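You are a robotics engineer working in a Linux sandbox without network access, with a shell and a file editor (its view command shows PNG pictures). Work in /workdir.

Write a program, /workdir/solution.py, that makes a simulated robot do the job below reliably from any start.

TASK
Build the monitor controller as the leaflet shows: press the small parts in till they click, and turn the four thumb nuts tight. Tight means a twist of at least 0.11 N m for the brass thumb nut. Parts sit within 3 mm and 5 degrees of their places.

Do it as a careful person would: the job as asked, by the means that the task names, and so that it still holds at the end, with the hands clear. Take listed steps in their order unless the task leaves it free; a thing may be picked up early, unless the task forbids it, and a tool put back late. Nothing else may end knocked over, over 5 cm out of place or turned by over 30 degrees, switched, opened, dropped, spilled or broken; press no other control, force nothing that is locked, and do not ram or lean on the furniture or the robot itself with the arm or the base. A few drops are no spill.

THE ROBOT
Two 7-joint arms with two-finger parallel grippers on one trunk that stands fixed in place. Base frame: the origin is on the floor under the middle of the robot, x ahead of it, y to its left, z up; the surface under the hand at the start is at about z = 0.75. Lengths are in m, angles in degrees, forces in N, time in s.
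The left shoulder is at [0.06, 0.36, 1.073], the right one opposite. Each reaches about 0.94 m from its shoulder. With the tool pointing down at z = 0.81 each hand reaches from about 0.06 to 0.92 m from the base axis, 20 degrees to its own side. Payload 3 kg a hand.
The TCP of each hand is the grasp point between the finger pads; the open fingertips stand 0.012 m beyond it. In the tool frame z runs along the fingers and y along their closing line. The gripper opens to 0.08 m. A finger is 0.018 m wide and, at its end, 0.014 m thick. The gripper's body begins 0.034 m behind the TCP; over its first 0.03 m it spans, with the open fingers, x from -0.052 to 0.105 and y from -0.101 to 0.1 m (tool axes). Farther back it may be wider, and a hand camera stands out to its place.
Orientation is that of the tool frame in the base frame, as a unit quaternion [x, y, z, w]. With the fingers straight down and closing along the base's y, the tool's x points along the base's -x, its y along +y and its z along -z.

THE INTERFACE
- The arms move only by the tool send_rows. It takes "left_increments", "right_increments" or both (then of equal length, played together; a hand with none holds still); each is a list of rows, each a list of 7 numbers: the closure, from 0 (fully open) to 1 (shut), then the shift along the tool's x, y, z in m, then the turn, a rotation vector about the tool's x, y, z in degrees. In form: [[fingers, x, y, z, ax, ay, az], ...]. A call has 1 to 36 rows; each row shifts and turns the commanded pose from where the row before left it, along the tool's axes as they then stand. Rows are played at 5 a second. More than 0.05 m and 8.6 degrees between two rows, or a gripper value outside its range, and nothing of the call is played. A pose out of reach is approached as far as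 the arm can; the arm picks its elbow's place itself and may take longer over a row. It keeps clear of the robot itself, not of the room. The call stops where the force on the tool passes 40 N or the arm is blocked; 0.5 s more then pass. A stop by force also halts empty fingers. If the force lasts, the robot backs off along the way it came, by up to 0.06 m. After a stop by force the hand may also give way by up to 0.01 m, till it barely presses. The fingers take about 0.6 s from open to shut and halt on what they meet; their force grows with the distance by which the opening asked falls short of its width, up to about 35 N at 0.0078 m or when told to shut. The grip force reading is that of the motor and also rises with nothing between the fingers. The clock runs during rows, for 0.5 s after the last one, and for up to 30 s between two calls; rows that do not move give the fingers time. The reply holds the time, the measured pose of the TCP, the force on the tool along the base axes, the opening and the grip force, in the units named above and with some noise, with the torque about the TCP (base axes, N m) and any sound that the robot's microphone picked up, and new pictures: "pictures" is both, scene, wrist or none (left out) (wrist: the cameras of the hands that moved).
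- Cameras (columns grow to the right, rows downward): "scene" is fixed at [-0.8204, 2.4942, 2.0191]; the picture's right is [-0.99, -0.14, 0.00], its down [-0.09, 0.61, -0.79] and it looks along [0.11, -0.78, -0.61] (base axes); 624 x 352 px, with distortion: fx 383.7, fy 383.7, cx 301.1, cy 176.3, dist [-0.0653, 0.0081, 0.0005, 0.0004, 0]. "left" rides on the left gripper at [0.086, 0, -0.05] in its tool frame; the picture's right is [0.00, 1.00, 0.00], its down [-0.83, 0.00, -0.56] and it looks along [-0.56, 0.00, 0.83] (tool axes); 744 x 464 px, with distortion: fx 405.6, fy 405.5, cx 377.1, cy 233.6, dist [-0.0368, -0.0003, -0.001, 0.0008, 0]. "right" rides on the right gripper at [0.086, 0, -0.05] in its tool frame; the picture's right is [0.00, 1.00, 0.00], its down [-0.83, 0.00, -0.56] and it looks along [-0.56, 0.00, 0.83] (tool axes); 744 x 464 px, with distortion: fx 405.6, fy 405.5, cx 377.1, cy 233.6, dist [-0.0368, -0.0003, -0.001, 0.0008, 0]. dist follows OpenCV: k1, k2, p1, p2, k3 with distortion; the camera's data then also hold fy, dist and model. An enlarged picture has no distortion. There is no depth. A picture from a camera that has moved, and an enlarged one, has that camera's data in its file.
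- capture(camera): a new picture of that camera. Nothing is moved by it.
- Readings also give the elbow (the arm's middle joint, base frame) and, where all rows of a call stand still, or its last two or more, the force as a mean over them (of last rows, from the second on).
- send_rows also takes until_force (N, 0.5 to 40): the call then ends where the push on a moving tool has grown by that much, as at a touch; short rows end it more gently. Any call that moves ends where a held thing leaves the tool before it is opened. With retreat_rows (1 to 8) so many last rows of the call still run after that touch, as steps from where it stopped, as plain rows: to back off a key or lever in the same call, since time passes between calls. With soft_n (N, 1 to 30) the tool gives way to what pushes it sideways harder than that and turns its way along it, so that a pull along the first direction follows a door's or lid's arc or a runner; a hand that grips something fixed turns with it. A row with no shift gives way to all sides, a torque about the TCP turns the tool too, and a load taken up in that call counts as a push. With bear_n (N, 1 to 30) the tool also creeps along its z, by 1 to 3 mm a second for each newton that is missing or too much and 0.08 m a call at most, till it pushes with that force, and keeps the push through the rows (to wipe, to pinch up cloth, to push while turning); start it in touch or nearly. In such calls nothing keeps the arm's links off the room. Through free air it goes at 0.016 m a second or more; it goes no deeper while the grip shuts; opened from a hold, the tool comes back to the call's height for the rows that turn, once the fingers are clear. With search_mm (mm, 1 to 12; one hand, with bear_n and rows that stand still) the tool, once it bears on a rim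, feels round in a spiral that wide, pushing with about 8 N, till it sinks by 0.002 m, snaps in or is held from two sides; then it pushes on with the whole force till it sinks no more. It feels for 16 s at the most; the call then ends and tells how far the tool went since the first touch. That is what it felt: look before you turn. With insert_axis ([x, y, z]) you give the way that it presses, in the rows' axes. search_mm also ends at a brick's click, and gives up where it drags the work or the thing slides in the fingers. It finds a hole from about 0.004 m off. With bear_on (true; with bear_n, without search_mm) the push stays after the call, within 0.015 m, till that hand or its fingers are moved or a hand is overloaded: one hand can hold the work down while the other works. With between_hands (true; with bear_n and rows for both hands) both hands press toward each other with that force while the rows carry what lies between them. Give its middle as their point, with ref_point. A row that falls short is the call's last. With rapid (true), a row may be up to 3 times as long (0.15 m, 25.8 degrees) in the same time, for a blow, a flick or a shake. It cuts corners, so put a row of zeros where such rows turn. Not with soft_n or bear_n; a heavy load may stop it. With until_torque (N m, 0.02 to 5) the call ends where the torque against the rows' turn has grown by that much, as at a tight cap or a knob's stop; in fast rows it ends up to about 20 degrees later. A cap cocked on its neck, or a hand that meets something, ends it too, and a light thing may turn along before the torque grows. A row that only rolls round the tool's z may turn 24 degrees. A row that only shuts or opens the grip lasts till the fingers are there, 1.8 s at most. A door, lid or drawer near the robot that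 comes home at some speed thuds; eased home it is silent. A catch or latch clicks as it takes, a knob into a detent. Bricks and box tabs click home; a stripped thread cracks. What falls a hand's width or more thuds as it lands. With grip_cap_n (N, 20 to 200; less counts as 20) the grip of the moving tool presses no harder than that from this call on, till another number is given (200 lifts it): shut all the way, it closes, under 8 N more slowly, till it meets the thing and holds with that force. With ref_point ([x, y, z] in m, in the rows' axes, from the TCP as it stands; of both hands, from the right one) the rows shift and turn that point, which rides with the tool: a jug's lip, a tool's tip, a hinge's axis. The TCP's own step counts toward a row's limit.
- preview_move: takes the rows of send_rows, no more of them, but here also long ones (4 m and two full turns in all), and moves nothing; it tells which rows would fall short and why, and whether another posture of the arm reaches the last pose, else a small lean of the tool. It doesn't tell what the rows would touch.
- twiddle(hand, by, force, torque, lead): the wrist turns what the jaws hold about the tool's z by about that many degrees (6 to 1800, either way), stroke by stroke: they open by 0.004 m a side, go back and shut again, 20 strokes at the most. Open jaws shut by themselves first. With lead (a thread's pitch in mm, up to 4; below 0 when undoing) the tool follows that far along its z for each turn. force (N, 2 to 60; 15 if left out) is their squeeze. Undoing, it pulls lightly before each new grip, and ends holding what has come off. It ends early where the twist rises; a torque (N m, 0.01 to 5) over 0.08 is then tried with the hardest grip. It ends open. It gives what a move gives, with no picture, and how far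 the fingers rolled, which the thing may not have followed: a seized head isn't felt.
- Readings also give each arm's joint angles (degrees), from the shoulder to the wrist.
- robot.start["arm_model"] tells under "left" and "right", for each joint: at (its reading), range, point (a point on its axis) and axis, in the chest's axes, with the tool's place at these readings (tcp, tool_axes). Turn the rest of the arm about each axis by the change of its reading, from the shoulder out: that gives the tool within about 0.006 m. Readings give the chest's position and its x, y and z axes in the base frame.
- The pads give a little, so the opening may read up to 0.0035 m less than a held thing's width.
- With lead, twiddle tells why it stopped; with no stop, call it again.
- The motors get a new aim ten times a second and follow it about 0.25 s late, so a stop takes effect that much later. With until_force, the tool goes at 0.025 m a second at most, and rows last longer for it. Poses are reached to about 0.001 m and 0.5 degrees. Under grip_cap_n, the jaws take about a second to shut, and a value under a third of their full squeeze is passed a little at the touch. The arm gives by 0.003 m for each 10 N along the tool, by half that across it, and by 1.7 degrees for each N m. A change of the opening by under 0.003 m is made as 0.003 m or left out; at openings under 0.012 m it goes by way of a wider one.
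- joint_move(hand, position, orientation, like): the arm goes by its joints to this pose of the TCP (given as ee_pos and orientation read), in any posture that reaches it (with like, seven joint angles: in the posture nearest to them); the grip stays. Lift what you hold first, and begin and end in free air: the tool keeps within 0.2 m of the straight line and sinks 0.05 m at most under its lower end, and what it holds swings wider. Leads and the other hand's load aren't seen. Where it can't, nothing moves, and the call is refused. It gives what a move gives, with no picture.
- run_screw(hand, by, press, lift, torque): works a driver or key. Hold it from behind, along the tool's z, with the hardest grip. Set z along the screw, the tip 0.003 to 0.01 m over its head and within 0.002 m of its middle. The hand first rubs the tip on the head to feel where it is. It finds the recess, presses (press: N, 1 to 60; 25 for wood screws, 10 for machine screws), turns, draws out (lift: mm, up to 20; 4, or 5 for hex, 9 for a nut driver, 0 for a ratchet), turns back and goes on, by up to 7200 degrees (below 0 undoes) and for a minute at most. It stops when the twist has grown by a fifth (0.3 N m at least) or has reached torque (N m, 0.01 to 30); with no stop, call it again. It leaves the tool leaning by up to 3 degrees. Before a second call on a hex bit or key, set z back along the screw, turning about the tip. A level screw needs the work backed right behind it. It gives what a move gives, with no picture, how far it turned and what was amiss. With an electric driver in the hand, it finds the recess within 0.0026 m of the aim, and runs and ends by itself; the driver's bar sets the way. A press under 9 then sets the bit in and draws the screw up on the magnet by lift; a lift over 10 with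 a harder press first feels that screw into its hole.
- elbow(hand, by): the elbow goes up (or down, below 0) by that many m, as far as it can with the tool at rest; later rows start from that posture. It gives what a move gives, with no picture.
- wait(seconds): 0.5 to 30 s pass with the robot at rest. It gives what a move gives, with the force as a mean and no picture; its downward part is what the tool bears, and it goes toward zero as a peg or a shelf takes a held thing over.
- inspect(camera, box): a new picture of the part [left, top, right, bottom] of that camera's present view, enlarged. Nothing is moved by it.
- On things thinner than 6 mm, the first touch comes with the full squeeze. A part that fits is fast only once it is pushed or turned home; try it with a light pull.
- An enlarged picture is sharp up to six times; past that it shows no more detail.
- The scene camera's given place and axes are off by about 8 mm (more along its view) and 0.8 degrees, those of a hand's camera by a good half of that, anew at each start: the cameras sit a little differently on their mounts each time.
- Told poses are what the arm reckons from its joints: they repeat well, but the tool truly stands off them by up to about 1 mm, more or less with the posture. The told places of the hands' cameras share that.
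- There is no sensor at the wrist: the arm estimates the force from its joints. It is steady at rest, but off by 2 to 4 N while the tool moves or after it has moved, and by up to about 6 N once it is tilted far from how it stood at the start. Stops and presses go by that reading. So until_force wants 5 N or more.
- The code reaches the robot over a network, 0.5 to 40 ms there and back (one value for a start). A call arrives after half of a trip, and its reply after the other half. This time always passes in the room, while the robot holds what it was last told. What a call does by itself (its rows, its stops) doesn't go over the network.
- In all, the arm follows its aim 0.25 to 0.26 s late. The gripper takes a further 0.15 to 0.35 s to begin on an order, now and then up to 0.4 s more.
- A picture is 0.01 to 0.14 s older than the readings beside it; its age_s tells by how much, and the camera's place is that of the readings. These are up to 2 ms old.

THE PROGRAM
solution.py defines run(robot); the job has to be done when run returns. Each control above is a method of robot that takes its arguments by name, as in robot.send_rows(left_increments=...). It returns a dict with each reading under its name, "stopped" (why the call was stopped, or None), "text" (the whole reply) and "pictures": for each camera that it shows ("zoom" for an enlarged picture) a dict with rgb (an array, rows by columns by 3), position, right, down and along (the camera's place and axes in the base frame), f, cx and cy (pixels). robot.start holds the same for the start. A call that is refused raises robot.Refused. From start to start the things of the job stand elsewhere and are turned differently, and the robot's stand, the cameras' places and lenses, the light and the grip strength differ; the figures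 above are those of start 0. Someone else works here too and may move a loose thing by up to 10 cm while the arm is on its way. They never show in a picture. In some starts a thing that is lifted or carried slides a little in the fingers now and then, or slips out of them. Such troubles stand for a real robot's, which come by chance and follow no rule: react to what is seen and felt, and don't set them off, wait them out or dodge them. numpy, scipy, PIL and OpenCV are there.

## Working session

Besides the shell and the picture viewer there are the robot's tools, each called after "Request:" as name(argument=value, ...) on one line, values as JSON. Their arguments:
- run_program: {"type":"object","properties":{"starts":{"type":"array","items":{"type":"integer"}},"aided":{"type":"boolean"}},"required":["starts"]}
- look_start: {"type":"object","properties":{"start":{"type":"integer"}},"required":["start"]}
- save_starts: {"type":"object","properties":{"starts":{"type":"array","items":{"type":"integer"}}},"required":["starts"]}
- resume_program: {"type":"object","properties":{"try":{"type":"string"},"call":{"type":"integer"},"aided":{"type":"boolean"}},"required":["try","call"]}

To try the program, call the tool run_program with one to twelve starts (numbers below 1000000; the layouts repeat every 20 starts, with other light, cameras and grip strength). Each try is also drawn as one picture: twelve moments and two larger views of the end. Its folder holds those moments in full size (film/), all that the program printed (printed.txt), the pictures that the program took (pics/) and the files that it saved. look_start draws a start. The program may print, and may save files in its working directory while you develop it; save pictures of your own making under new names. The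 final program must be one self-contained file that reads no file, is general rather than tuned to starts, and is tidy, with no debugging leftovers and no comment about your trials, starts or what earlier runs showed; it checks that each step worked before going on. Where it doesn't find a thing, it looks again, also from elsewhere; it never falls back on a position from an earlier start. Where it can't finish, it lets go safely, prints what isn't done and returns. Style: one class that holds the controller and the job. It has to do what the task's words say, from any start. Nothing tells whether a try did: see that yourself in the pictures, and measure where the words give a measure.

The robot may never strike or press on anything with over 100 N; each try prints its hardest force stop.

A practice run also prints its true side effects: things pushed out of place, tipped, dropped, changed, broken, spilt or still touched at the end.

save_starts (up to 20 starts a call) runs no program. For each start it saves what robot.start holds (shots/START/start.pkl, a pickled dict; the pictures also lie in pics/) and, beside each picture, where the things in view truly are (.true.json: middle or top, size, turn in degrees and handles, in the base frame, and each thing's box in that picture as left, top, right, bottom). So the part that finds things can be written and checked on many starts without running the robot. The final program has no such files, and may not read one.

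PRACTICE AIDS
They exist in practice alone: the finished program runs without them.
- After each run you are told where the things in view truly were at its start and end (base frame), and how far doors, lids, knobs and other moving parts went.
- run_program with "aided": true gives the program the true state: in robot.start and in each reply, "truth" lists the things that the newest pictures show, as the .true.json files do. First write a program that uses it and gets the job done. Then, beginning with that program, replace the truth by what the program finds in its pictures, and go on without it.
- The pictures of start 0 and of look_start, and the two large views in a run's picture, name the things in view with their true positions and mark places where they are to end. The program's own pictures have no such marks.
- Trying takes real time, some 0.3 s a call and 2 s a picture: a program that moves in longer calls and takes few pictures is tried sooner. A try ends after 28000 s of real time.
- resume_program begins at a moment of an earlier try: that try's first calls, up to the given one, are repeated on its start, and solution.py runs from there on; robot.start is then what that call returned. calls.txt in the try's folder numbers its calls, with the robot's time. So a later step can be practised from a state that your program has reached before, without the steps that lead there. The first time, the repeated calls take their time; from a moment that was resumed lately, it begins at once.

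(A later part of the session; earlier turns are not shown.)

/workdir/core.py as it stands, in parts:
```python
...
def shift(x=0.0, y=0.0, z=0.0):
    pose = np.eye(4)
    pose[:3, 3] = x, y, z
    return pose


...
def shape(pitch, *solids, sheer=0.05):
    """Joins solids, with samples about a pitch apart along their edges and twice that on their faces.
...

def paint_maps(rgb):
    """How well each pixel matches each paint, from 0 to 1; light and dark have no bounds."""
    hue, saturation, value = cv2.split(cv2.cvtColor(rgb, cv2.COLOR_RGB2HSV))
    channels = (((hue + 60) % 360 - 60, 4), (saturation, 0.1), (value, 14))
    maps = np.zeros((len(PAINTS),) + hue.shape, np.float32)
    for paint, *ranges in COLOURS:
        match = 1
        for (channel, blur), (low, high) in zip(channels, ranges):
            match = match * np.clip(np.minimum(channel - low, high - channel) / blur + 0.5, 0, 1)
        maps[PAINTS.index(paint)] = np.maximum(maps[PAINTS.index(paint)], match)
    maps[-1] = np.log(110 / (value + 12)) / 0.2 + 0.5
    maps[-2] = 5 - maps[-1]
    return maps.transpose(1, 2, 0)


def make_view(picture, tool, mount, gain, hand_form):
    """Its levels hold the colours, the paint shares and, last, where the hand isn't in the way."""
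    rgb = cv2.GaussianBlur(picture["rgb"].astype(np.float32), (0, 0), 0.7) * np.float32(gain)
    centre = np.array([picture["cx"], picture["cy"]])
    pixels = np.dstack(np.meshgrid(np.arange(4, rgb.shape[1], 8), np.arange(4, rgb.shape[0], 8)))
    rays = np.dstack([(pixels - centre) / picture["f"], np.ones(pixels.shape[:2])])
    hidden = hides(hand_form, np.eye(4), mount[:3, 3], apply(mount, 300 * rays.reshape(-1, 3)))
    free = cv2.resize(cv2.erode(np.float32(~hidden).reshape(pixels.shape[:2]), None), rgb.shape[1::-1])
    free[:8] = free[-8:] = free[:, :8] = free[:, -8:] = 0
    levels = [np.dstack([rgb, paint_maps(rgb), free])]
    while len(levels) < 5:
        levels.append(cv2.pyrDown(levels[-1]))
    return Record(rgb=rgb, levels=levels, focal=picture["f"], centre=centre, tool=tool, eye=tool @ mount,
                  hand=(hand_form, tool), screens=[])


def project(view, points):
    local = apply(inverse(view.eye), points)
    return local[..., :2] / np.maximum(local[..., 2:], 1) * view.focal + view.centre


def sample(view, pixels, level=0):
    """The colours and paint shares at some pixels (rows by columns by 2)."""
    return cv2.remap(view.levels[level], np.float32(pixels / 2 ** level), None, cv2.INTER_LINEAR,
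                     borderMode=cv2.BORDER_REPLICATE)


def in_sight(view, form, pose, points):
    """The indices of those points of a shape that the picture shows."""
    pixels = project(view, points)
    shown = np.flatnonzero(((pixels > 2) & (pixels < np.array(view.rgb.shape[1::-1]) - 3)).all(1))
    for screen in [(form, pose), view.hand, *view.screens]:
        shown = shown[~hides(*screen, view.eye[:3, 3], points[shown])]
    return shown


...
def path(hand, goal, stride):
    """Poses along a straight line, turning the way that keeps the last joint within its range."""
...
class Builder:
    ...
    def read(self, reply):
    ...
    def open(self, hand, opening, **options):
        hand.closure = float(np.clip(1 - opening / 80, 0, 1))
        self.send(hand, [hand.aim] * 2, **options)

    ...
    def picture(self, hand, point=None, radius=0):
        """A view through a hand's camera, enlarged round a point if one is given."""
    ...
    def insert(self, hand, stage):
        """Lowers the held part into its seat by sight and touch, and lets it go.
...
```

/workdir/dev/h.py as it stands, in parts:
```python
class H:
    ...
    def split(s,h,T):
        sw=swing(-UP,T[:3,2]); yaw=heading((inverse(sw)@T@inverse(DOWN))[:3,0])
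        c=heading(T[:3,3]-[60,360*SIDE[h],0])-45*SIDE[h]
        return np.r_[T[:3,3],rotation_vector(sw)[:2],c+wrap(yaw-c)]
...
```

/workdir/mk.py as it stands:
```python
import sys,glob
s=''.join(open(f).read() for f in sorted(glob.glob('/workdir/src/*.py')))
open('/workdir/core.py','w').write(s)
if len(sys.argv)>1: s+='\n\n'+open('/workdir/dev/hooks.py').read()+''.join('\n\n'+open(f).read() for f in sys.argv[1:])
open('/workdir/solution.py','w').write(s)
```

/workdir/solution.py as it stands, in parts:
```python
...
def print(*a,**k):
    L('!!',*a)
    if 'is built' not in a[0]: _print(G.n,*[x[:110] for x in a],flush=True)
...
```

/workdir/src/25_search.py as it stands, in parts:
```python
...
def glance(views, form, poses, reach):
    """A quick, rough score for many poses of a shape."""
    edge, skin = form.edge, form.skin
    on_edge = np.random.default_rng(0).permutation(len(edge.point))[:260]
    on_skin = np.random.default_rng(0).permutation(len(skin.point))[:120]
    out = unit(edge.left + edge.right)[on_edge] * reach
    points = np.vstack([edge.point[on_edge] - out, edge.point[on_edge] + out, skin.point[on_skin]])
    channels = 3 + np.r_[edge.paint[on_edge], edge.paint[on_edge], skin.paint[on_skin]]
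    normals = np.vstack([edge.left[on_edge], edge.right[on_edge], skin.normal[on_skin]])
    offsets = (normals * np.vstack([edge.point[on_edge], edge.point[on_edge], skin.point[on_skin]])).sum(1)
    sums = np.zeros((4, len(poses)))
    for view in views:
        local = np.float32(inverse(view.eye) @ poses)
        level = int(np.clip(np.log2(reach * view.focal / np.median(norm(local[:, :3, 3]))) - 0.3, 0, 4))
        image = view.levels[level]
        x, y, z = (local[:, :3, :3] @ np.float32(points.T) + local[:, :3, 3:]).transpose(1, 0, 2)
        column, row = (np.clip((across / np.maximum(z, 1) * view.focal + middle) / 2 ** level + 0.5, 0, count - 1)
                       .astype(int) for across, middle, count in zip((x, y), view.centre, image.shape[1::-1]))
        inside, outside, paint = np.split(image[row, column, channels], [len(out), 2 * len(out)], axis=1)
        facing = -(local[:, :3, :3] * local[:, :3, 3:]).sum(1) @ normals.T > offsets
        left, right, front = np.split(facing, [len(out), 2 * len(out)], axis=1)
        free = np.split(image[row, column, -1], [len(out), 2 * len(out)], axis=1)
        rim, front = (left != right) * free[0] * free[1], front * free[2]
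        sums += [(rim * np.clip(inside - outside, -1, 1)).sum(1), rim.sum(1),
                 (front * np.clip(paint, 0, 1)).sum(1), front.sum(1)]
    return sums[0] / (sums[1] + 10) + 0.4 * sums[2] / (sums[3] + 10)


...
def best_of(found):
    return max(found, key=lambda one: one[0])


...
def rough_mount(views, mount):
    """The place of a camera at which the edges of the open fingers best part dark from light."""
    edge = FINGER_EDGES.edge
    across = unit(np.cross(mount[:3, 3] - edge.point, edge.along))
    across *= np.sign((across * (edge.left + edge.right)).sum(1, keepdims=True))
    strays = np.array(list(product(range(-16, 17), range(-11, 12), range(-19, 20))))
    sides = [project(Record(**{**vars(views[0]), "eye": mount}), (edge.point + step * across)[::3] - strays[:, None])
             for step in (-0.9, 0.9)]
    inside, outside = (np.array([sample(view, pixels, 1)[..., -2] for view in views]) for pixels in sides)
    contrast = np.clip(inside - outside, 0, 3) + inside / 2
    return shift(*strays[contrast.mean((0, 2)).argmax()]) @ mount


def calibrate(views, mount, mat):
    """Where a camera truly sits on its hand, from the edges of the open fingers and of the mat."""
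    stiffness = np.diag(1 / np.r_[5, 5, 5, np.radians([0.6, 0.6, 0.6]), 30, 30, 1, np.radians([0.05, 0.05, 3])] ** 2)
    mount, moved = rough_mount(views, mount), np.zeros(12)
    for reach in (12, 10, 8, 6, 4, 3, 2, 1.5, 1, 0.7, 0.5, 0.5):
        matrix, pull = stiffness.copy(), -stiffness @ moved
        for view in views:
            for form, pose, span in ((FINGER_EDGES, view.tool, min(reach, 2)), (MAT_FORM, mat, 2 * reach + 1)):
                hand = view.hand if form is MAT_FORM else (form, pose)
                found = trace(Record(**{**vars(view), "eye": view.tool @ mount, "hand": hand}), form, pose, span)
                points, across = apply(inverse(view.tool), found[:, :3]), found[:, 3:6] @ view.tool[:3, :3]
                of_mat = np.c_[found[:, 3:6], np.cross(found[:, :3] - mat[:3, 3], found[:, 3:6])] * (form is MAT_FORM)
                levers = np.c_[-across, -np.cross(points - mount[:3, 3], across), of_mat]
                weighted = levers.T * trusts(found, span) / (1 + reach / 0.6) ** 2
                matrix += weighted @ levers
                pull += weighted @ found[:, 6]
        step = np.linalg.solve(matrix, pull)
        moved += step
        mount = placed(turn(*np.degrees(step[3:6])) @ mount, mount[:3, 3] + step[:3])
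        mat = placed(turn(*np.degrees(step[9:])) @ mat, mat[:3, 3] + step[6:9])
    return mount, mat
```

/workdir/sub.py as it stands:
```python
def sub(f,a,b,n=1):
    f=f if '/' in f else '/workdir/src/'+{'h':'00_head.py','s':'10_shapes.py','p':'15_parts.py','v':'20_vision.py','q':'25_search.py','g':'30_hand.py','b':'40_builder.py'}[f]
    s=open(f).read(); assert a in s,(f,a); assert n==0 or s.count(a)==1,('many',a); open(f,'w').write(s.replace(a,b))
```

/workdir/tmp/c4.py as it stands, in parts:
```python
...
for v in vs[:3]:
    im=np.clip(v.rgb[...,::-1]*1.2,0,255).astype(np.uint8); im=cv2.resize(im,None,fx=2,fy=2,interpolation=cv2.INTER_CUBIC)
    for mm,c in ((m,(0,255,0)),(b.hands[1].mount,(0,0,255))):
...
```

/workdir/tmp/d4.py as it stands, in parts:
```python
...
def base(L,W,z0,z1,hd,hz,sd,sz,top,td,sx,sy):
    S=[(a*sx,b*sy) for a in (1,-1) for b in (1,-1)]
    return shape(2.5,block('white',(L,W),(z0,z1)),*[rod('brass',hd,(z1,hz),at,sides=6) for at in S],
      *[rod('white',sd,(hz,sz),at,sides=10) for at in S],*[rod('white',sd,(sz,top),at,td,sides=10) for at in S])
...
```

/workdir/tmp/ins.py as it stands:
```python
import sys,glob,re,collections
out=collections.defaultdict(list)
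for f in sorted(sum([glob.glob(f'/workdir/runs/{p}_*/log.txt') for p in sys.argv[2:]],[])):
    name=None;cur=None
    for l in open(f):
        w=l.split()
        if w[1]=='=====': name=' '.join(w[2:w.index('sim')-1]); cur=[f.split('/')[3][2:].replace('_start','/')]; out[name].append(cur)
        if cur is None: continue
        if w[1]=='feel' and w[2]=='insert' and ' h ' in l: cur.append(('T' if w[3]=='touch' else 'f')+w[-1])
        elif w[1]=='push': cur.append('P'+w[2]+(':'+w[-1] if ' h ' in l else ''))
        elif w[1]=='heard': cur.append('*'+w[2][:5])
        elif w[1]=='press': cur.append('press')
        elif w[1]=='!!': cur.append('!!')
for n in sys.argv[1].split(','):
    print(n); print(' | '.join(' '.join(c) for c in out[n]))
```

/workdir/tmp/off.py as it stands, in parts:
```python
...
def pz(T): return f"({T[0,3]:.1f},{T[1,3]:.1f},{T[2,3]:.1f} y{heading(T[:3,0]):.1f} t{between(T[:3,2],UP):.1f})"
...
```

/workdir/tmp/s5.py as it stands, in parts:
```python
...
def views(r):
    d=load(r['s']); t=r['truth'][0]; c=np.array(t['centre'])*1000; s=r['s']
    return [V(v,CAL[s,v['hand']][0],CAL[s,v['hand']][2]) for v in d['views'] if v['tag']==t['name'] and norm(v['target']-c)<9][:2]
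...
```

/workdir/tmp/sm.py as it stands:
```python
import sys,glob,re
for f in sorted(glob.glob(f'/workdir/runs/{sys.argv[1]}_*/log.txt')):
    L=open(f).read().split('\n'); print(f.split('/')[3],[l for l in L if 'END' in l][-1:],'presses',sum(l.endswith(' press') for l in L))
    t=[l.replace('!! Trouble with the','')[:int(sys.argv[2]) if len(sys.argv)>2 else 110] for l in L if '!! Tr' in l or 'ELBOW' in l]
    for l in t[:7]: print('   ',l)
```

Request:
run_program(starts=[76,63,61,62,68,70,77,78,72,64], aided=true)

```text
start 76: the program did not end by itself; ended at 39 s after 33 calls; force stops 0; side effects: none; picture: runs/060_start76/film.png
truly, at the start (base frame, m): steel controller base middle [0.762, 0.096, 0.784], turned 177.0 degrees; green controller board middle [0.566, 0.322, 0.768], turned -59.0 degrees; white spacer middle [0.663, 0.319, 0.771], turned -159.0 degrees; white spacer middle [0.676, 0.457, 0.764], turned 37.0 degrees; white spacer middle [0.655, 0.001, 0.771], turned 170.0 degrees; white spacer middle [0.67, 0.203, 0.771], turned -5.0 degrees; clear cover middle [0.716, 0.31, 0.767], turned -90.0 degrees; black heat sink middle [0.53, 0.207, 0.763], turned 10.0 degrees; red firmware module middle [0.719, -0.107, 0.76], turned -161.0 degrees; blue audio module middle [0.565, -0.125, 0.76], turned 47.0 degrees; orange fuse middle [0.541, -0.055, 0.76], turned -46.0 degrees; yellow voltage jumper middle [0.8, -0.201, 0.761], turned -159.0 degrees; brass thumb nut middle [0.868, -0.009, 0.758], turned 88.0 degrees; brass thumb nut middle [0.771, -0.164, 0.763], turned -174.0 degrees; brass thumb nut middle [0.633, -0.206, 0.763], turned -119.0 degrees; brass thumb nut middle [0.672, -0.187, 0.763], turned -123.0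 degrees
truly, at the end (base frame, m): steel controller base middle [0.762, 0.096, 0.784], turned 177.0 degrees; green controller board middle [0.566, 0.322, 0.768], turned -59.0 degrees; white spacer middle [0.663, 0.319, 0.771], turned -159.0 degrees; white spacer middle [0.676, 0.457, 0.764], turned 37.0 degrees; white spacer middle [0.655, 0.001, 0.771], turned 170.0 degrees; white spacer middle [0.67, 0.203, 0.771], turned -5.0 degrees; clear cover middle [0.716, 0.31, 0.767], turned -90.0 degrees; black heat sink middle [0.53, 0.207, 0.763], turned 10.0 degrees; red firmware module middle [0.719, -0.107, 0.76], turned -161.0 degrees; blue audio module middle [0.565, -0.125, 0.76], turned 47.0 degrees; orange fuse middle [0.541, -0.055, 0.76], turned -46.0 degrees; yellow voltage jumper middle [0.8, -0.201, 0.761], turned -159.0 degrees; brass thumb nut middle [0.868, -0.009, 0.758], turned 88.0 degrees; brass thumb nut middle [0.771, -0.164, 0.763], turned -174.0 degrees; brass thumb nut middle [0.633, -0.206, 0.763], turned -119.0 degrees; brass thumb nut middle [0.672, -0.187, 0.763], turned -123.0 degrees

start 63: the program ran to its end; ended at 1789 s after 889 calls; force stops 0; side effects: none; picture: runs/060_start63/film.png
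truly, at the start (base frame, m): steel controller base middle [0.592, 0.122, 0.784], turned 126.0 degrees; green controller board middle [0.534, 0.33, 0.771], turned -17.0 degrees; white spacer middle [0.654, 0.455, 0.764], turned 127.0 degrees; white spacer middle [0.736, 0.484, 0.764], turned 59.0 degrees; white spacer middle [0.661, -0.05, 0.771], turned 134.0 degrees; white spacer middle [0.734, 0.214, 0.771], turned 21.0 degrees; clear cover middle [0.657, 0.308, 0.767], turned -89.0 degrees; red firmware module middle [0.586, -0.154, 0.76], turned 7.0 degrees; blue audio module middle [0.614, -0.191, 0.76], turned -83.0 degrees; orange fuse middle [0.813, 0.041, 0.756], turned -102.0 degrees; yellow voltage jumper middle [0.696, -0.148, 0.761], turned 81.0 degrees; brass thumb nut middle [0.797, 0.125, 0.763], turned -176.0 degrees; brass thumb nut middle [0.579, -0.081, 0.763], turned 59.0 degrees; brass thumb nut middle [0.76, -0.152, 0.763], turned -114.0 degrees; brass thumb nut middle [0.664, -0.135, 0.763], turned -106.0 degrees; blue kit board middle [0.643, 0.092, 0.758], turned -89.0 degrees
truly, at the end (base frame, m): steel controller base middle [0.583, 0.126, 0.784], turned 125.0 degrees; green controller board middle [0.583, 0.126, 0.779], turned -55.0 degrees; white spacer middle [0.602, 0.062, 0.788], turned 62.0 degrees; white spacer middle [0.638, 0.087, 0.788], turned 36.0 degrees; white spacer middle [0.529, 0.165, 0.788], turned 41.0 degrees; clear cover middle [0.583, 0.126, 0.803], turned -55.0 degrees; orange fuse middle [0.617, 0.084, 0.784], turned 125.0 degrees; yellow voltage jumper middle [0.624, 0.103, 0.786], turned 125.0 degrees; brass thumb nut middle [0.638, 0.087, 0.811], turned 101.0 degrees; brass thumb nut middle [0.602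, 0.062, 0.811], turned -125.0 degrees; blue kit board middle [0.643, 0.092, 0.758], turned -89.0 degrees; yellow cloth middle [0.904, 0.522, 0.772], its own corners [[0.794, 0.491, 0.751], [0.917, 0.486, 0.751], [0.948, 0.603, 0.751], [0.875, 0.468, 0.772]], 18% lying open
285 Trouble with the fuse: the fuse isn't where it was seen
328 Trouble with the fuse: the fuse has moved
 889 END built 15 of 15 sim 1788.6 real 2937

start 61: the program ran to its end; ended at 1671 s after 838 calls; force stops 0; side effects: none; picture: runs/060_start61/film.png
truly, at the start (base frame, m): steel controller base middle [0.673, 0.005, 0.784], turned -160.0 degrees; green controller board middle [0.552, 0.199, 0.77], turned 29.0 degrees; white spacer middle [0.81, 0.375, 0.764], turned 125.0 degrees; white spacer middle [0.767, 0.442, 0.764], turned -54.0 degrees; white spacer middle [0.769, 0.117, 0.771], turned -109.0 degrees; white spacer middle [0.638, 0.117, 0.771], turned 130.0 degrees; clear cover middle [0.666, 0.26, 0.767], turned -90.0 degrees; red firmware module middle [0.636, -0.135, 0.76], turned -121.0 degrees; blue audio module middle [0.758, -0.204, 0.76], turned 12.0 degrees; yellow voltage jumper middle [0.769, -0.125, 0.761], turned 12.0 degrees; brass thumb nut middle [0.578, -0.145, 0.763], turned 117.0 degrees; brass thumb nut middle [0.656, -0.243, 0.763], turned 81.0 degrees; blue kit board middle [0.648, 0.045, 0.758], turned -90.0 degrees; yellow cloth middle [0.904, 0.472, 0.772], its own corners [[0.794, 0.441, 0.751], [0.917, 0.436, 0.751], [0.948, 0.553, 0.751], [0.875, 0.418, 0.772]], 18% lying open; leaflet middle [0.947, 0.038, 0.883], turned -89.0 degrees
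truly, at the end (base frame, m): steel controller base middle [0.673, 0.002, 0.784], turned -160.0 degrees; green controller board middle [0.672, 0.002, 0.779], turned 20.0 degrees; white spacer middle [0.739, 0.004, 0.788], turned 94.0 degrees; white spacer middle [0.725, 0.044, 0.788], turned -156.0 degrees; white spacer middle [0.607, 0.002, 0.788], turned -115.0 degrees; white spacer middle [0.621, -0.04, 0.788], turned 119.0 degrees; clear cover middle [0.673, 0.002, 0.803], turned -160.0 degrees; orange fuse middle [0.721, 0.024, 0.784], turned 19.0 degrees; yellow voltage jumper middle [0.705, 0.036, 0.786], turned 20.0 degrees; brass thumb nut middle [0.724, 0.045, 0.811], turned -88.0 degrees; brass thumb nut middle [0.739, 0.003, 0.811], turned 92.0 degrees; yellow cloth middle [0.904, 0.472, 0.772], its own corners [[0.794, 0.441, 0.751], [0.917, 0.436, 0.751], [0.948, 0.553, 0.751], [0.875, 0.418, 0.772]], 18% lying open; blue kit board middle [0.648, 0.045, 0.758], turned -90.0 degrees
truly, parts that move: spares box right lid wing turns from 90 (shut) to 0 (open) degrees: 0 at the start, 0 to 0 on the way, 0 at the end
 838 END built 15 of 15 sim 1670.7 real 2827

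start 62: the program ran to its end; ended at 1799 s after 910 calls; force stops 0; side effects: none; picture: runs/060_start62/film.png
truly, at the start (base frame, m): steel controller base middle [0.661, 0.007, 0.784], turned -143.0 degrees; green controller board middle [0.501, 0.186, 0.764], turned 107.0 degrees; white spacer middle [0.593, 0.313, 0.771], turned -121.0 degrees; white spacer middle [0.748, 0.232, 0.771], turned -90.0 degrees; white spacer middle [0.718, 0.143, 0.771], turned -156.0 degrees; clear cover middle [0.666, 0.21, 0.767], turned -90.0 degrees; black heat sink middle [0.637, -0.113, 0.766], turned 166.0 degrees; red firmware module middle [0.612, -0.279, 0.76], turned 124.0 degrees; blue audio module middle [0.721, -0.18, 0.76], turned 155.0 degrees; yellow voltage jumper middle [0.768, -0.188, 0.761], turned 81.0 degrees; brass thumb nut middle [0.668, -0.246, 0.763], turned 0.0 degrees; brass thumb nut middle [0.582, -0.19, 0.763], turned -166.0 degrees; blue kit board middle [0.648, -0.005, 0.758], turned -90.0 degrees; yellow cloth middle [0.904, 0.422, 0.772], its own corners [[0.794, 0.391, 0.751], [0.918, 0.385, 0.751], [0.948, 0.502, 0.751], [0.875, 0.368, 0.772]], 18% lying open; leaflet middle [0.94, -0.001, 0.883], turned -87.0 degrees
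truly, at the end (base frame, m): steel controller base middle [0.662, 0.007, 0.784], turned -143.0 degrees; green controller board middle [0.663, 0.007, 0.779], turned 37.0 degrees; white spacer middle [0.599, -0.013, 0.788], turned -126.0 degrees; white spacer middle [0.7, 0.063, 0.788], turned 43.0 degrees; white spacer middle [0.726, 0.028, 0.788], turned -172.0 degrees; clear cover middle [0.662, 0.008, 0.803], turned -143.0 degrees; blue audio module middle [0.678, 0.022, 0.786], turned -143.0 degrees; orange fuse middle [0.704, 0.043, 0.784], turned 37.0 degrees; yellow voltage jumper middle [0.685, 0.049, 0.786], turned 37.0 degrees; brass thumb nut middle [0.699, 0.063, 0.811], turned 150.0 degrees; brass thumb nut middle [0.726, 0.028, 0.811], turned 141.0 degrees; yellow cloth middle [0.904, 0.422, 0.772], its own corners [[0.794, 0.391, 0.751], [0.918, 0.385, 0.751], [0.948, 0.502, 0.751], [0.875, 0.368, 0.772]], 18% lying open
471 Trouble with the spacer: stopped in row 5 (left hand): the held thing left the tool; the commanded pose is now
708 Trouble with the nut: stopped in row 4 (right hand): the held thing left the tool; the commanded pose is now t
 910 END built 15 of 15 sim 1799.4 real 2925

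start 68: the program ran to its end; ended at 1700 s after 850 calls; force stops 0; side effects: none; picture: runs/060_start68/film.png
truly, at the start (base frame, m): steel controller base middle [0.565, -0.062, 0.786], turned 91.0 degrees; green controller board middle [0.416, 0.184, 0.772], turned 136.0 degrees; white spacer middle [0.636, 0.247, 0.771], turned -52.0 degrees; brass thumb nut middle [0.619, -0.204, 0.763], turned 167.0 degrees; brass thumb nut middle [0.578, -0.199, 0.763], turned -61.0 degrees; yellow cloth middle [0.754, 0.422, 0.772], its own corners [[0.644, 0.391, 0.751], [0.768, 0.385, 0.751], [0.798, 0.502, 0.751], [0.725, 0.368, 0.772]], 18% lying open; leaflet middle [0.785, -0.019, 0.883], turned -87.0 degrees; blue kit board middle [0.498, -0.005, 0.758], turned -90.0 degrees
truly, at the end (base frame, m): steel controller base middle [0.56, -0.053, 0.784], turned 95.0 degrees; green controller board middle [0.561, -0.053, 0.779], turned 94.0 degrees; white spacer middle [0.534, 0.008, 0.788], turned -78.0 degrees; white spacer middle [0.578, 0.011, 0.788], turned -129.0 degrees; white spacer middle [0.588, -0.114, 0.788], turned 50.0 degrees; clear cover middle [0.561, -0.052, 0.803], turned -85.0 degrees; orange fuse middle [0.553, 0.001, 0.784], turned -86.0 degrees; yellow voltage jumper middle [0.537, -0.012, 0.786], turned -86.0 degrees; brass thumb nut middle [0.533, 0.008, 0.811], turned -124.0 degrees; yellow cloth middle [0.754, 0.422, 0.772], its own corners [[0.644, 0.391, 0.751], [0.768, 0.385, 0.751], [0.798, 0.502, 0.751], [0.725, 0.368, 0.772]], 18% lying open
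 850 END built 15 of 15 sim 1700.2 real 2759

start 70: the program ran to its end; ended at 1930 s after 993 calls; force stops 0; side effects: none; picture: runs/060_start70/film.png
truly, at the start (base frame, m): steel controller base middle [0.642, 0.127, 0.784], turned 32.0 degrees; green controller board middle [0.579, 0.312, 0.77], turned -89.0 degrees; white spacer middle [0.664, 0.322, 0.771], turned -130.0 degrees; white spacer middle [0.718, 0.451, 0.764], turned -145.0 degrees; white spacer middle [0.872, 0.203, 0.756], turned 90.0 degrees; white spacer middle [0.773, 0.114, 0.771], turned 32.0 degrees; clear cover middle [0.716, 0.31, 0.767], turned -90.0 degrees; black heat sink middle [0.515, -0.101, 0.759], turned 68.0 degrees; red firmware module middle [0.696, -0.068, 0.76], turned -120.0 degrees; blue audio module middle [0.784, -0.091, 0.76], turned -6.0 degrees; orange fuse middle [0.823, 0.095, 0.76], turned 94.0 degrees; yellow voltage jumper middle [0.813, -0.112, 0.761], turned 141.0 degrees; brass thumb nut middle [0.843, 0.059, 0.763], turned 111.0 degrees; brass thumb nut middle [0.644, -0.108, 0.763], turned 53.0 degrees; brass thumb nut middle [0.759, -0.174, 0.763], turned 85.0 degrees; brass thumb nut middle [0.665, -0.218, 0.763], turned -9.0 degrees
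truly, at the end (base frame, m): steel controller base middle [0.633, 0.126, 0.784], turned 31.0 degrees; green controller board middle [0.632, 0.126, 0.779], turned -149.0 degrees; white spacer middle [0.699, 0.139, 0.788], turned -138.0 degrees; white spacer middle [0.568, 0.113, 0.788], turned -177.0 degrees; white spacer middle [0.591, 0.075, 0.788], turned -82.0 degrees; clear cover middle [0.634, 0.126, 0.803], turned -149.0 degrees; red firmware module middle [0.674, 0.146, 0.786], turned 31.0 degrees; blue audio module middle [0.617, 0.113, 0.786], turned 31.0 degrees; orange fuse middle [0.588, 0.095, 0.784], turned 30.0 degrees; yellow voltage jumper middle [0.606, 0.087, 0.786], turned 31.0 degrees; brass thumb nut middle [0.568, 0.112, 0.811], turned -25.0 degrees; brass thumb nut middle [0.591, 0.075, 0.811], turned -21.0 degrees; blue kit board middle [0.698, 0.095, 0.758], turned -90.0 degrees
709 Trouble with the nut: the nut has moved
 993 END built 15 of 15 sim 1930.3 real 3066

start 77: the program ran to its end; ended at 1855 s after 927 calls; force stops 0; side effects: none; picture: runs/060_start77/film.png
truly, at the start (base frame, m): steel controller base middle [0.692, 0.013, 0.784], turned 92.0 degrees; green controller board middle [0.495, 0.066, 0.764], turned -98.0 degrees; white spacer middle [0.597, 0.336, 0.771], turned -117.0 degrees; white spacer middle [0.742, 0.276, 0.771], turned -89.0 degrees; white spacer middle [0.797, 0.225, 0.771], turned -97.0 degrees; white spacer middle [0.594, 0.162, 0.771], turned -165.0 degrees; clear cover middle [0.661, 0.253, 0.767], turned -89.0 degrees; black heat sink middle [0.804, 0.081, 0.766], turned -27.0 degrees; red firmware module middle [0.616, -0.138, 0.76], turned 127.0 degrees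; blue audio module middle [0.518, -0.137, 0.76], turned -49.0 degrees; orange fuse middle [0.552, -0.055, 0.76], turned -27.0 degrees; yellow voltage jumper middle [0.605, -0.169, 0.761], turned -176.0 degrees; brass thumb nut middle [0.803, -0.064, 0.763], turned -115.0 degrees; brass thumb nut middle [0.608, -0.246, 0.763], turned -14.0 degrees; brass thumb nut middle [0.563, -0.216, 0.763], turned -42.0 degrees; brass thumb nut middle [0.69, -0.187, 0.763], turned 14.0 degrees
truly, at the end (base frame, m): steel controller base middle [0.691, 0.013, 0.784], turned 92.0 degrees; green controller board middle [0.691, 0.012, 0.779], turned -89.0 degrees; white spacer middle [0.671, -0.051, 0.788], turned -102.0 degrees; white spacer middle [0.667, 0.075, 0.788], turned -111.0 degrees; white spacer middle [0.715, -0.05, 0.788], turned -130.0 degrees; white spacer middle [0.711, 0.077, 0.788], turned 156.0 degrees; clear cover middle [0.691, 0.013, 0.803], turned -89.0 degrees; black heat sink middle [0.694, 0.024, 0.784], turned -89.0 degrees; red firmware module middle [0.694, 0.059, 0.786], turned 91.0 degrees; blue audio module middle [0.694, -0.007, 0.786], turned 91.0 degrees; orange fuse middle [0.696, -0.042, 0.784], turned 91.0 degrees; yellow voltage jumper middle [0.712, -0.03, 0.786], turned 91.0 degrees; brass thumb nut middle [0.715, -0.049, 0.811], turned -123.0 degrees; brass thumb nut middle [0.671, -0.05, 0.811], turned -16.0 degrees; yellow cloth middle [0.904, 0.472, 0.772], its own corners [[0.794, 0.441, 0.751], [0.917, 0.436, 0.751], [0.948, 0.553, 0.751], [0.875, 0.418, 0.772]], 18% lying open; blue kit board middle [0.646, 0.037, 0.758], turned -89.0 degrees
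84 Trouble with the heat sink: the heat sink isn't where it was seen
117 Trouble with the heat sink: the heat sink isn't where it was seen
266 Trouble with the red module: the red module has moved
 927 END built 15 of 15 sim 1855.2 real 3005

start 78: the program ran to its end; ended at 1652 s after 829 calls; force stops 0; side effects: none; picture: runs/060_start78/film.png
truly, at the start (base frame, m): steel controller base middle [0.57, 0.086, 0.784], turned 87.0 degrees; green controller board middle [0.495, 0.299, 0.772], turned -150.0 degrees; white spacer middle [0.728, 0.389, 0.771], turned -74.0 degrees; white spacer middle [0.643, 0.447, 0.764], turned -38.0 degrees; white spacer middle [0.698, 0.005, 0.771], turned -8.0 degrees; white spacer middle [0.683, 0.12, 0.771], turned 87.0 degrees; clear cover middle [0.621, 0.302, 0.767], turned -91.0 degrees; black heat sink middle [0.728, 0.166, 0.766], turned 92.0 degrees; red firmware module middle [0.698, -0.196, 0.76], turned 158.0 degrees; blue audio module middle [0.606, -0.161, 0.76], turned 162.0 degrees; orange fuse middle [0.741, 0.122, 0.76], turned -103.0 degrees; yellow voltage jumper middle [0.568, -0.216, 0.761], turned -4.0 degrees; brass thumb nut middle [0.428, 0.092, 0.758], turned 90.0 degrees; brass thumb nut middle [0.546, -0.173, 0.763], turned -174.0 degrees; brass thumb nut middle [0.628, -0.098, 0.763], turned 139.0 degrees; brass thumb nut middle [0.711, -0.118, 0.763], turned 150.0 degrees
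truly, at the end (base frame, m): steel controller base middle [0.567, 0.088, 0.784], turned 88.0 degrees; green controller board middle [0.567, 0.088, 0.779], turned 88.0 degrees; white spacer middle [0.543, 0.026, 0.788], turned -132.0 degrees; white spacer middle [0.547, 0.152, 0.788], turned -55.0 degrees; white spacer middle [0.591, 0.151, 0.788], turned 33.0 degrees; white spacer middle [0.587, 0.024, 0.788], turned 83.0 degrees; clear cover middle [0.568, 0.089, 0.803], turned -92.0 degrees; black heat sink middle [0.564, 0.076, 0.784], turned 88.0 degrees; blue audio module middle [0.565, 0.108, 0.786], turned -92.0 degrees; orange fuse middle [0.565, 0.142, 0.784], turned 88.0 degrees; yellow voltage jumper middle [0.548, 0.131, 0.786], turned 88.0 degrees; brass thumb nut middle [0.547, 0.152, 0.811], turned 22.0 degrees; brass thumb nut middle [0.543, 0.026, 0.811], turned 131.0 degrees; brass thumb nut middle [0.591, 0.151, 0.811], turned 150.0 degrees; yellow cloth middle [0.854, 0.522, 0.772], its own corners [[0.744, 0.491, 0.751], [0.868, 0.485, 0.751], [0.898, 0.602, 0.751], [0.825, 0.468, 0.772]], 18% lying open; blue kit board middle [0.599, 0.088, 0.758], turned -91.0 degrees
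 829 END built 15 of 15 sim 1651.9 real 2857

start 72: the program ran to its end; ended at 1876 s after 955 calls; force stops 0; side effects: none; picture: runs/060_start72/film.png
truly, at the start (base frame, m): steel controller base middle [0.713, 0.118, 0.784], turned -167.0 degrees; green controller board middle [0.53, 0.251, 0.769], turned -23.0 degrees; white spacer middle [0.621, 0.46, 0.764], turned 105.0 degrees; white spacer middle [0.784, 0.337, 0.771], turned 134.0 degrees; white spacer middle [0.495, 0.125, 0.771], turned 145.0 degrees; white spacer middle [0.633, 0.213, 0.771], turned 44.0 degrees; clear cover middle [0.666, 0.31, 0.767], turned -90.0 degrees; black heat sink middle [0.767, -0.046, 0.766], turned -166.0 degrees; red firmware module middle [0.588, -0.198, 0.76], turned 154.0 degrees; blue audio module middle [0.727, -0.13, 0.76], turned 42.0 degrees; orange fuse middle [0.777, 0.197, 0.76], turned 169.0 degrees; yellow voltage jumper middle [0.758, -0.107, 0.761], turned -33.0 degrees; brass thumb nut middle [0.779, 0.009, 0.763], turned 155.0 degrees; brass thumb nut middle [0.657, -0.132, 0.763], turned -36.0 degrees; brass thumb nut middle [0.586, -0.15, 0.763], turned -34.0 degrees; brass thumb nut middle [0.654, -0.183, 0.763], turned -117.0 degrees
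truly, at the end (base frame, m): steel controller base middle [0.709, 0.117, 0.784], turned -166.0 degrees; green controller board middle [0.71, 0.118, 0.779], turned 14.0 degrees; white spacer middle [0.765, 0.155, 0.788], turned 136.0 degrees; white spacer middle [0.642, 0.123, 0.788], turned 118.0 degrees; white spacer middle [0.776, 0.112, 0.788], turned 169.0 degrees; white spacer middle [0.654, 0.08, 0.788], turned 34.0 degrees; clear cover middle [0.71, 0.118, 0.803], turned 14.0 degrees; black heat sink middle [0.697, 0.118, 0.784], turned -166.0 degrees; blue audio module middle [0.728, 0.125, 0.786], turned -166.0 degrees; orange fuse middle [0.761, 0.134, 0.784], turned 14.0 degrees; yellow voltage jumper middle [0.746, 0.147, 0.786], turned -166.0 degrees; brass thumb nut middle [0.765, 0.154, 0.811], turned -124.0 degrees; brass thumb nut middle [0.776, 0.112, 0.811], turned -58.0 degrees; blue kit board middle [0.648, 0.095, 0.758], turned -90.0 degrees; yellow cloth middle [0.904, 0.522, 0.772], its own corners [[0.794, 0.491, 0.751], [0.918, 0.485, 0.751], [0.948, 0.602, 0.751], [0.875, 0.468, 0.772]], 18% lying open
273 Trouble with the fuse: the fingers meet something on their way to the fuse
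679 Trouble with the cover: the cover isn't home
 955 END built 15 of 15 sim 1876.1 real 3003

start 64: the program ran to its end; ended at 1884 s after 934 calls; force stops 0; side effects: none; picture: runs/060_start64/film.png
truly, at the start (base frame, m): steel controller base middle [0.698, -0.055, 0.784], turned -90.0 degrees; green controller board middle [0.564, 0.036, 0.764], turned -68.0 degrees; white spacer middle [0.784, 0.312, 0.764], turned 116.0 degrees; white spacer middle [0.717, 0.338, 0.764], turned 157.0 degrees; white spacer middle [0.871, 0.115, 0.764], turned -6.0 degrees; white spacer middle [0.781, -0.092, 0.771], turned 37.0 degrees; clear cover middle [0.716, 0.16, 0.767], turned -90.0 degrees; black heat sink middle [0.865, -0.247, 0.763], turned 3.0 degrees; red firmware module middle [0.788, -0.274, 0.76], turned -24.0 degrees; blue audio module middle [0.662, -0.367, 0.76], turned 106.0 degrees; orange fuse middle [0.763, -0.131, 0.76], turned -98.0 degrees; yellow voltage jumper middle [0.642, -0.275, 0.761], turned -34.0 degrees; brass thumb nut middle [0.828, -0.123, 0.763], turned -13.0 degrees; brass thumb nut middle [0.728, -0.339, 0.763], turned -104.0 degrees; brass thumb nut middle [0.641, -0.233, 0.763], turned -10.0 degrees; brass thumb nut middle [0.816, -0.323, 0.763], turned -38.0 degrees
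truly, at the end (base frame, m): steel controller base middle [0.698, -0.057, 0.784], turned -91.0 degrees; green controller board middle [0.697, -0.056, 0.779], turned -91.0 degrees; white spacer middle [0.718, -0.12, 0.788], turned 76.0 degrees; white spacer middle [0.674, -0.12, 0.788], turned 169.0 degrees; white spacer middle [0.72, 0.005, 0.788], turned -87.0 degrees; white spacer middle [0.676, 0.006, 0.788], turned 83.0 degrees; clear cover middle [0.697, -0.057, 0.803], turned -91.0 degrees; black heat sink middle [0.7, -0.044, 0.784], turned 89.0 degrees; blue audio module middle [0.699, -0.076, 0.786], turned 89.0 degrees; orange fuse middle [0.7, -0.11, 0.784], turned 89.0 degrees; yellow voltage jumper middle [0.717, -0.099, 0.786], turned 89.0 degrees; brass thumb nut middle [0.719, -0.12, 0.811], turned 83.0 degrees; brass thumb nut middle [0.675, -0.12, 0.811], turned -77.0 degrees; blue kit board middle [0.698, -0.055, 0.758], turned -90.0 degrees
 934 END built 15 of 15 sim 1883.7 real 3006
```

```bash
cd /workdir; rm -rf src_060; cp -r src src_060; ls runs/060_start76 | head; cat runs/060_start76/printed.txt | tail -5; tail -3 runs/060_start76/calls.txt | cut -c1-200; cat runs/060_start76/log.txt | cut -c1-200; grep -h " stock " runs/060_*/log.txt | awk '{printf "%s:%s ",$1,$3}'; echo; grep -h " stock " runs/053_*/log.txt runs/047_*/log.txt| awk '$1<40{printf "%s:%s ",$1,$3}'; python3 tmp/sm.py 060 | grep -v "^   "; free -m
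```

```text
calls.txt
film
film.png
pics
printed.txt
solution.py
31 37.3 s inspect
32 38.9 s send_rows
33 38.9 s inspect
33:195 33:224 501:26 737:9 33:247 314:17 358:26 31:264 34:146 80:12 32:237 736:8 32:226 303:18 707:19 32:192 111:44 144:44 295:28 32:186 
33:111 32:195 33:161 33:177 32:185 33:138 32:140 33:172 33:168 33:130 32:185 33:155 31:795 33:213 33:221 32:207 060_start61 [' 838 END built 15 of 15 sim 1670.7 real 2827'] presses 1
060_start62 [' 910 END built 15 of 15 sim 1799.4 real 2925'] presses 0
060_start63 [' 889 END built 15 of 15 sim 1788.6 real 2937'] presses 0
060_start64 [' 934 END built 15 of 15 sim 1883.7 real 3006'] presses 0
060_start68 [' 850 END built 15 of 15 sim 1700.2 real 2759'] presses 1
060_start70 [' 993 END built 15 of 15 sim 1930.3 real 3066'] presses 0
060_start72 [' 955 END built 15 of 15 sim 1876.1 real 3003'] presses 0
060_start77 [' 927 END built 15 of 15 sim 1855.2 real 3005'] presses 0
060_start78 [' 829 END built 15 of 15 sim 1651.9 real 2857'] presses 0
               total        used        free      shared  buff/cache   available
Mem:            3984         373        3501          13         345        3610
Swap:              0           0           0cat: runs/060_start76/log.txt: No such file or directory
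```

```bash
cd /workdir && python3 - <<'E'
import sys; sys.path.insert(0,'/workdir')
from sub import sub
sub('v','''    return Record(rgb=rgb, levels=levels, focal=picture["f"], centre=centre, tool=tool, eye=tool @ mount,
                  hand=(hand_form, tool), screens=[])''','''    return Record(levels=[np.int16(level * FINENESS) for level in levels], size=np.array(rgb.shape[1::-1]),
                  focal=picture["f"], centre=centre, tool=tool, eye=tool @ mount, hand=(hand_form, tool), screens=[])''')
sub('v','''                     borderMode=cv2.BORDER_REPLICATE)''','''                     borderMode=cv2.BORDER_REPLICATE) / FINENESS''')
sub('v','''(pixels < np.array(view.rgb.shape[1::-1]) - 3)''','''(pixels < view.size - 3)''')
sub('v','''def paint_maps(rgb):''','''FINENESS = np.float32(50)  # levels are stored as whole multiples of one part in so many


def paint_maps(rgb):''')
sub('q','''np.split(image[row, column, channels], [len(out)''','''np.split(image[row, column, channels] / FINENESS, [len(out)''')
sub('q','''np.split(image[row, column, -1], [len(out)''','''np.split(image[row, column, -1] / FINENESS, [len(out)''')
old=open('/workdir/src/25_search.py').read()
a=old.index('    strays = np.array(list(product(range(-16, 17)'); z=old.index('def calibrate')
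sub('q',old[a:z],'''    camera, found = Record(**{**vars(views[0]), "eye": mount}), []
    for x in range(-16, 17):
        strays = np.array(list(product([x], range(-11, 12), range(-19, 20))))
        sides = [project(camera, (edge.point + step * across)[::3] - strays[:, None]) for step in (-0.9, 0.9)]
        inside, outside = (np.array([sample(view, pixels, 1)[..., -2] for view in views]) for pixels in sides)
        found += zip((np.clip(inside - outside, 0, 3) + inside / 2).mean((0, 2)), strays)
    return shift(*best_of(found)[1]) @ mount


''')
s=open('/workdir/dev/log.py').read()
s=s.replace("v.rgb[...,::-1]*1.2","v.levels[0][...,2::-1]*(1.2/FINENESS)")
open('/workdir/dev/log.py','w').write(s)
E
grep -n "\.rgb\|levels" src/*.py | cut -c1-120; python3 mk.py; cd tmp; cat >> m1.py <<'E'
print(pz(b.base.pose),[(t.name,round(t.score,2)) for t in b.loose])
E
python3 m1.py; grep " stock " ../runs/060_start78/log.txt | cut -c1-600
```

```text
src/20_vision.py:3:FINENESS = np.float32(50)  # levels are stored as whole multiples of one part in so many
src/20_vision.py:22:    """Its levels hold the colours, the paint shares and, last, where the hand isn't in the way."""
src/20_vision.py:30:    levels = [np.dstack([rgb, paint_maps(rgb), free])]
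src/20_vision.py:31:    while len(levels) < 5:
src/20_vision.py:32:        levels.append(cv2.pyrDown(levels[-1]))
src/20_vision.py:33:    return Record(levels=[np.int16(level * FINENESS) for level in levels], size=np.array(rgb.shape[1
src/20_vision.py:44:    return cv2.remap(view.levels[level], np.float32(pixels / 2 ** level), None, cv2.INTER_LINEAR,
src/25_search.py:42:        image = view.levels[level]
import 87
views 271 (462, 744, 16) int16
calib 271 0.7338320859999998
stock 326 50.530168613
(569.9,85.7,757.0 y86.9 t0.0) [('board', np.float64(0.71)), ('cover', np.float64(0.45)), ('spacer', np.float64(0.8)), ('nut', np.float64(0.8)), ('spacer', np.float64(0.76)), ('nut', np.float64(0.74)), ('spacer', np.float64(0.71)), ('jumper', np.float64(0.71)), ('spacer', np.float64(0.68)), ('blue module', np.float64(0.67)), ('nut', np.float64(0.67)), ('red module', np.float64(0.64)), ('fuse', np.float64(0.62)), ('heat sink', np.float64(0.56)), ('nut', np.float64(0.55))]
  32 stock 186 s (569.6,86.3,757.0 y86.8 t0.0) board[496,299,772]0.70 cover[622,303,766]0.45 spacer[684,120,771]0.81 nut[546,-173,763]0.79 spacer[729,390,771]0.77 nut[628,-98,763]0.74 spacer[698,4,771]0.74 jumper[567,-217,761]0.71 spacer[644,447,764]0.68 nut[711,-118,763]0.66 bluemodule[605,-161,760]0.65 redmodule[698,-197,759]0.63 fuse[742,122,759]0.61 heatsink[729,166,765]0.55 nut[429,92,759]0.54
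```

```bash
cd /workdir && sed -i 's/FINENESS = np.float32(50)/FINENESS = np.float32(32)/' src/20_vision.py && python3 mk.py && for r in 63 77 72 70; do echo "--$r"; grep -B3 "!! Tr" runs/060_start$r/log.txt | grep -v "^--\| stock " | cut -c1-175; done; python3 tmp/ins.py "fuse,jumper,blue module,red module,heat sink,nut,board,cover,spacer" 060 | sed 's/ \*snap/*/g; s/P32:/P/g'
```

```text
--63
 273 feel set_down touch left [-0.7, -0.9, 2.1] F [0.6, 0.7, 2.8] 
 275 set down (501,-24,800 y-120 lean30)
 285 study fuse 0.31 (510.3,-1.2,763.9 y-65.3 t65.6) moved [-0.0, 0.0, 0.0] [-0.0, -0.0, 0.0] truth[4.5, 0.8, -7.8] y150.0 t87
 285 !! Trouble with the fuse: the fuse isn't where it was seen
 324 study fuse 0.72 (514.1,-1.3,759.3 y149.9 t87.4) moved [-0.0, -0.0, -0.2] [2.2, -0.9, 0.1] truth[0.2, 0.2, 0.3] y150.0 t87
 324 take fuse right (515,-1,770 y60 lean3) cost 10.4 touch 12 room 2.7
 328 take fuse 0.04 (514.0,-1.3,759.2 y149.8 t87.4) moved [-0.0, -0.0, -0.0] [0.0, -0.0, -0.0] truth[90.3, -19.8, 0.4] y154.0 t87
 328 !! Trouble with the fuse: the fuse has moved
--77
  75 confirm board 0.66 (691.9,13.1,772.9 y-88.2 t0.2) moved [0.1, 0.1, -0.7] [-0.1, -0.1, -0.2] truth[0.1, -0.1, 0.7] y-88.0 t0
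  75 ===== heat sink 2 sim 121.5 real 391
  84 study heat sink 0.18 (429.1,-153.0,750.0 y-26.4 t0.2) moved [-0.0, 0.0, 0.0] [0.1, -0.2, -0.1] truth[374.9, 234.0, 7.6] y-27.0 t0
  84 !! Trouble with the heat sink: the heat sink isn't where it was seen
 111 ===== heat sink 2 sim 166.1 real 494
 117 study heat sink 0.16 (431.0,-76.9,750.0 y152.9 t0.1) moved [-0.0, 0.0, 0.0] [-0.1, -0.1, 0.0] truth[373.0, 157.9, 7.6] y-27.0 t0
 117 !! Trouble with the heat sink: the heat sink isn't where it was seen
 261 study red module 0.65 (607.4,-143.8,760.2 y-53.1 t90.9) moved [-0.0, -0.0, 0.0] [-0.3, 0.4, -0.0] truth[-0.1, -0.6, -0.2] y127.0 t90
 261 take red module right (618,-136,774 y37 lean31) cost 5.9 touch 9 room 0.5
 266 take red module 0.03 (607.4,-143.8,760.3 y-53.1 t90.9) moved [-0.0, 0.0, 0.0] [0.0, -0.0, -0.0] truth[-93.1, 35.4, -0.2] y124.0 t90
 266 !! Trouble with the red module: the red module has moved
--72
 265 take fuse left (777,199,772 y-101 lean18) cost 5.0 touch 18 room 0.3
 271 take fuse 0.76 (775.0,188.1,759.1 y169.1 t86.9) moved [0.1, 0.1, -0.1] [0.0, -0.0, -0.1] truth[0.2, -0.3, 0.4] y169.0 t87
 273 feel take touch left [0.4, -2.5, 6.0] F [-0.9, 3.0, 3.3] 
 273 !! Trouble with the fuse: the fingers meet something on their way to the fuse
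 674   in (711,118,812 y13 lean0) False
 678 sight_work base 0.32 (712.2,118.1,757.0 y13.0 t0.0) moved [0.3, 0.2, -0.0] [-0.0, -0.0, 0.1] truth[-0.2, -0.1, 0.0] y-167.0 t0
 679 confirm cover 0.44 (712.0,118.2,800.0 y12.5 t0.3) moved [-0.1, 0.1, -1.6] [0.2, -0.2, -0.5] truth[-0.0, -0.2, 1.5] y13.0 t0
 679 !! Trouble with the cover: the cover isn't home
--70
 705 study nut 0.75 (664.9,-217.7,757.9 y-1.3 t0.9) moved [-0.0, -0.0, 0.0] [-0.0, 0.0, -0.2] truth[0.1, -0.3, -0.7] y-9.0 t0
 705 take nut right (662,-222,774 y55 lean1) cost 1.0 touch 36 room 6.3
 709 take nut 0.05 (664.8,-217.9,756.9 y85.4 t0.9) moved [-0.0, -0.2, -0.0] [0.0, -0.0, -0.0] truth[67.1, 41.9, 0.4] y-14.0 t0
 709 !! Trouble with the nut: the nut has moved
fuse
0/61 T5.5 P1.9 press* P33 | 0/62 T5.0* P0.7 | 0/63 !! | 0/63 !! | 0/63 T4.5* P0.6 | 0/64 T5.0* P0.4 | 0/68 T6.6* P1.7 | 0/70 T5.0* P0.5 | 0/72 !! | 0/72 T4.5* P-2.4 | 0/77 T4.8* P1.0 | 0/78 T6.6* P1.5
jumper
0/61 f1.3* P2.1 | 0/62 f1.4* P1.9 | 0/63* T0.7 | 0/64 T1.5* P1.0 | 0/68 T5.4 P2.0 press* P33 | 0/70 T4.9* P0.9 | 0/72 f0.9* P1.7 | 0/77 T1.3* P1.0 | 0/78 T4.8 P4.4* P35:1.0
blue module
0/61 T5.2* P1.0 | 0/62 T4.0* P0.1 | 0/63 T4.3* P0.1 | 0/64 T5.0* P0.5 | 0/68 T3.0* P2.0 | 0/70 T4.8* P0.8 | 0/72 T2.0* P-0.0 | 0/77 T4.5* P0.2 | 0/78 T4.7* P0.4
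red module
0/61 T5.0* P0.8 | 0/62 T3.6* P0.3 | 0/63 f1.9* P-0.2 | 0/64 T4.5* P0.6 | 0/68 T3.6* P-0.2 | 0/70 T5.2* P-0.5 | 0/72 T3.0* P1.0 | 0/77 !! | 0/77 T4.4* P0.6 | 0/78 T5.4* P1.3
heat sink
0/61 T1.7* P0.6 | 0/62 T1.0* P-0.0 | 0/63 T1.2* P0.6 | 0/64 f1.2* P1.6 | 0/68 T2.2* P0.8 | 0/70 T1.3* P0.8 | 0/72 T1.0* P0.4 | 0/77 !! | 0/77 !! | 0/77 T1.2* P0.4 | 0/78 T1.5* P0.5
nut
0/61 T4.0 | 0/61 T4.1 | 0/61 T4.2 | 0/61 T4.3 !! | 0/62 T4.3 | 0/62 !! | 0/62 T4.0 | 0/62 T4.0 | 0/62 T4.4 !! | 0/63 T4.0 | 0/63 T3.9 | 0/63 T4.2 | 0/63 T3.8 !! | 0/64 T4.2 | 0/64 T6.9 P12:6.0 | 0/64 T4.0 | 0/64 T4.1 !! | 0/68 T4.1 | 0/68 T4.0 | 0/68 T4.3 | 0/68 T3.9 !! | 0/70 !! | 0/70 T4.2 | 0/70 T4.2 | 0/70 T4.4 | 0/70 T4.5 !! | 0/72 T3.6 | 0/72 T3.7 | 0/72 T3.5 | 0/72 T4.1 !! | 0/77 T4.1 | 0/77 T4.4 | 0/77 T4.0 | 0/77 T3.8 !! | 0/78 T4.3 | 0/78 T4.2 | 0/78 T4.1 | 0/78 T4.7 !!
board
0/61 T0.2 | 0/62 f-0.4 | 0/63 f-0.5 | 0/64 f-0.1 | 0/68 f-0.3 | 0/70 T-0.4 | 0/72 T-0.6 | 0/77 f0.2 | 0/78 T-0.0
cover
0/61 f-0.6 | 0/62 f-0.8 | 0/63 f-1.0 | 0/64 f-0.5 | 0/68 f-0.2 | 0/70 f-0.6 | 0/72 f-1.3 !! | 0/72 | 0/77 f-0.1 | 0/78 f-0.1
spacer
0/61 T-0.1 | 0/61 f-0.3 | 0/61 f0.0 | 0/61 T0.5 | 0/62 f-0.5 | 0/62 f-0.3 | 0/62 !! | 0/62 T-0.3 | 0/62 T0.7 | 0/63 T-0.4 | 0/63 f-0.3 | 0/63 f-0.4 | 0/63 f0.2 | 0/64 f-0.3 | 0/64 T0.5 | 0/64 f0.0 | 0/64 f-0.2 | 0/68 f-0.7 | 0/68 f-0.2 | 0/68 f-0.1 | 0/68 T1.0 | 0/70 T-0.3 | 0/70 f-0.1 | 0/70 f-0.2 | 0/70 f-0.2 | 0/72 f-0.3 | 0/72 f-0.5 | 0/72 f-0.7 | 0/72 f-0.5 | 0/77 T-0.1 | 0/77 f-0.1 | 0/77 f-0.4 | 0/77 f0.5 | 0/78 T0.1 | 0/78 T-0.0 | 0/78 f0.2 | 0/78 T-0.1
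```

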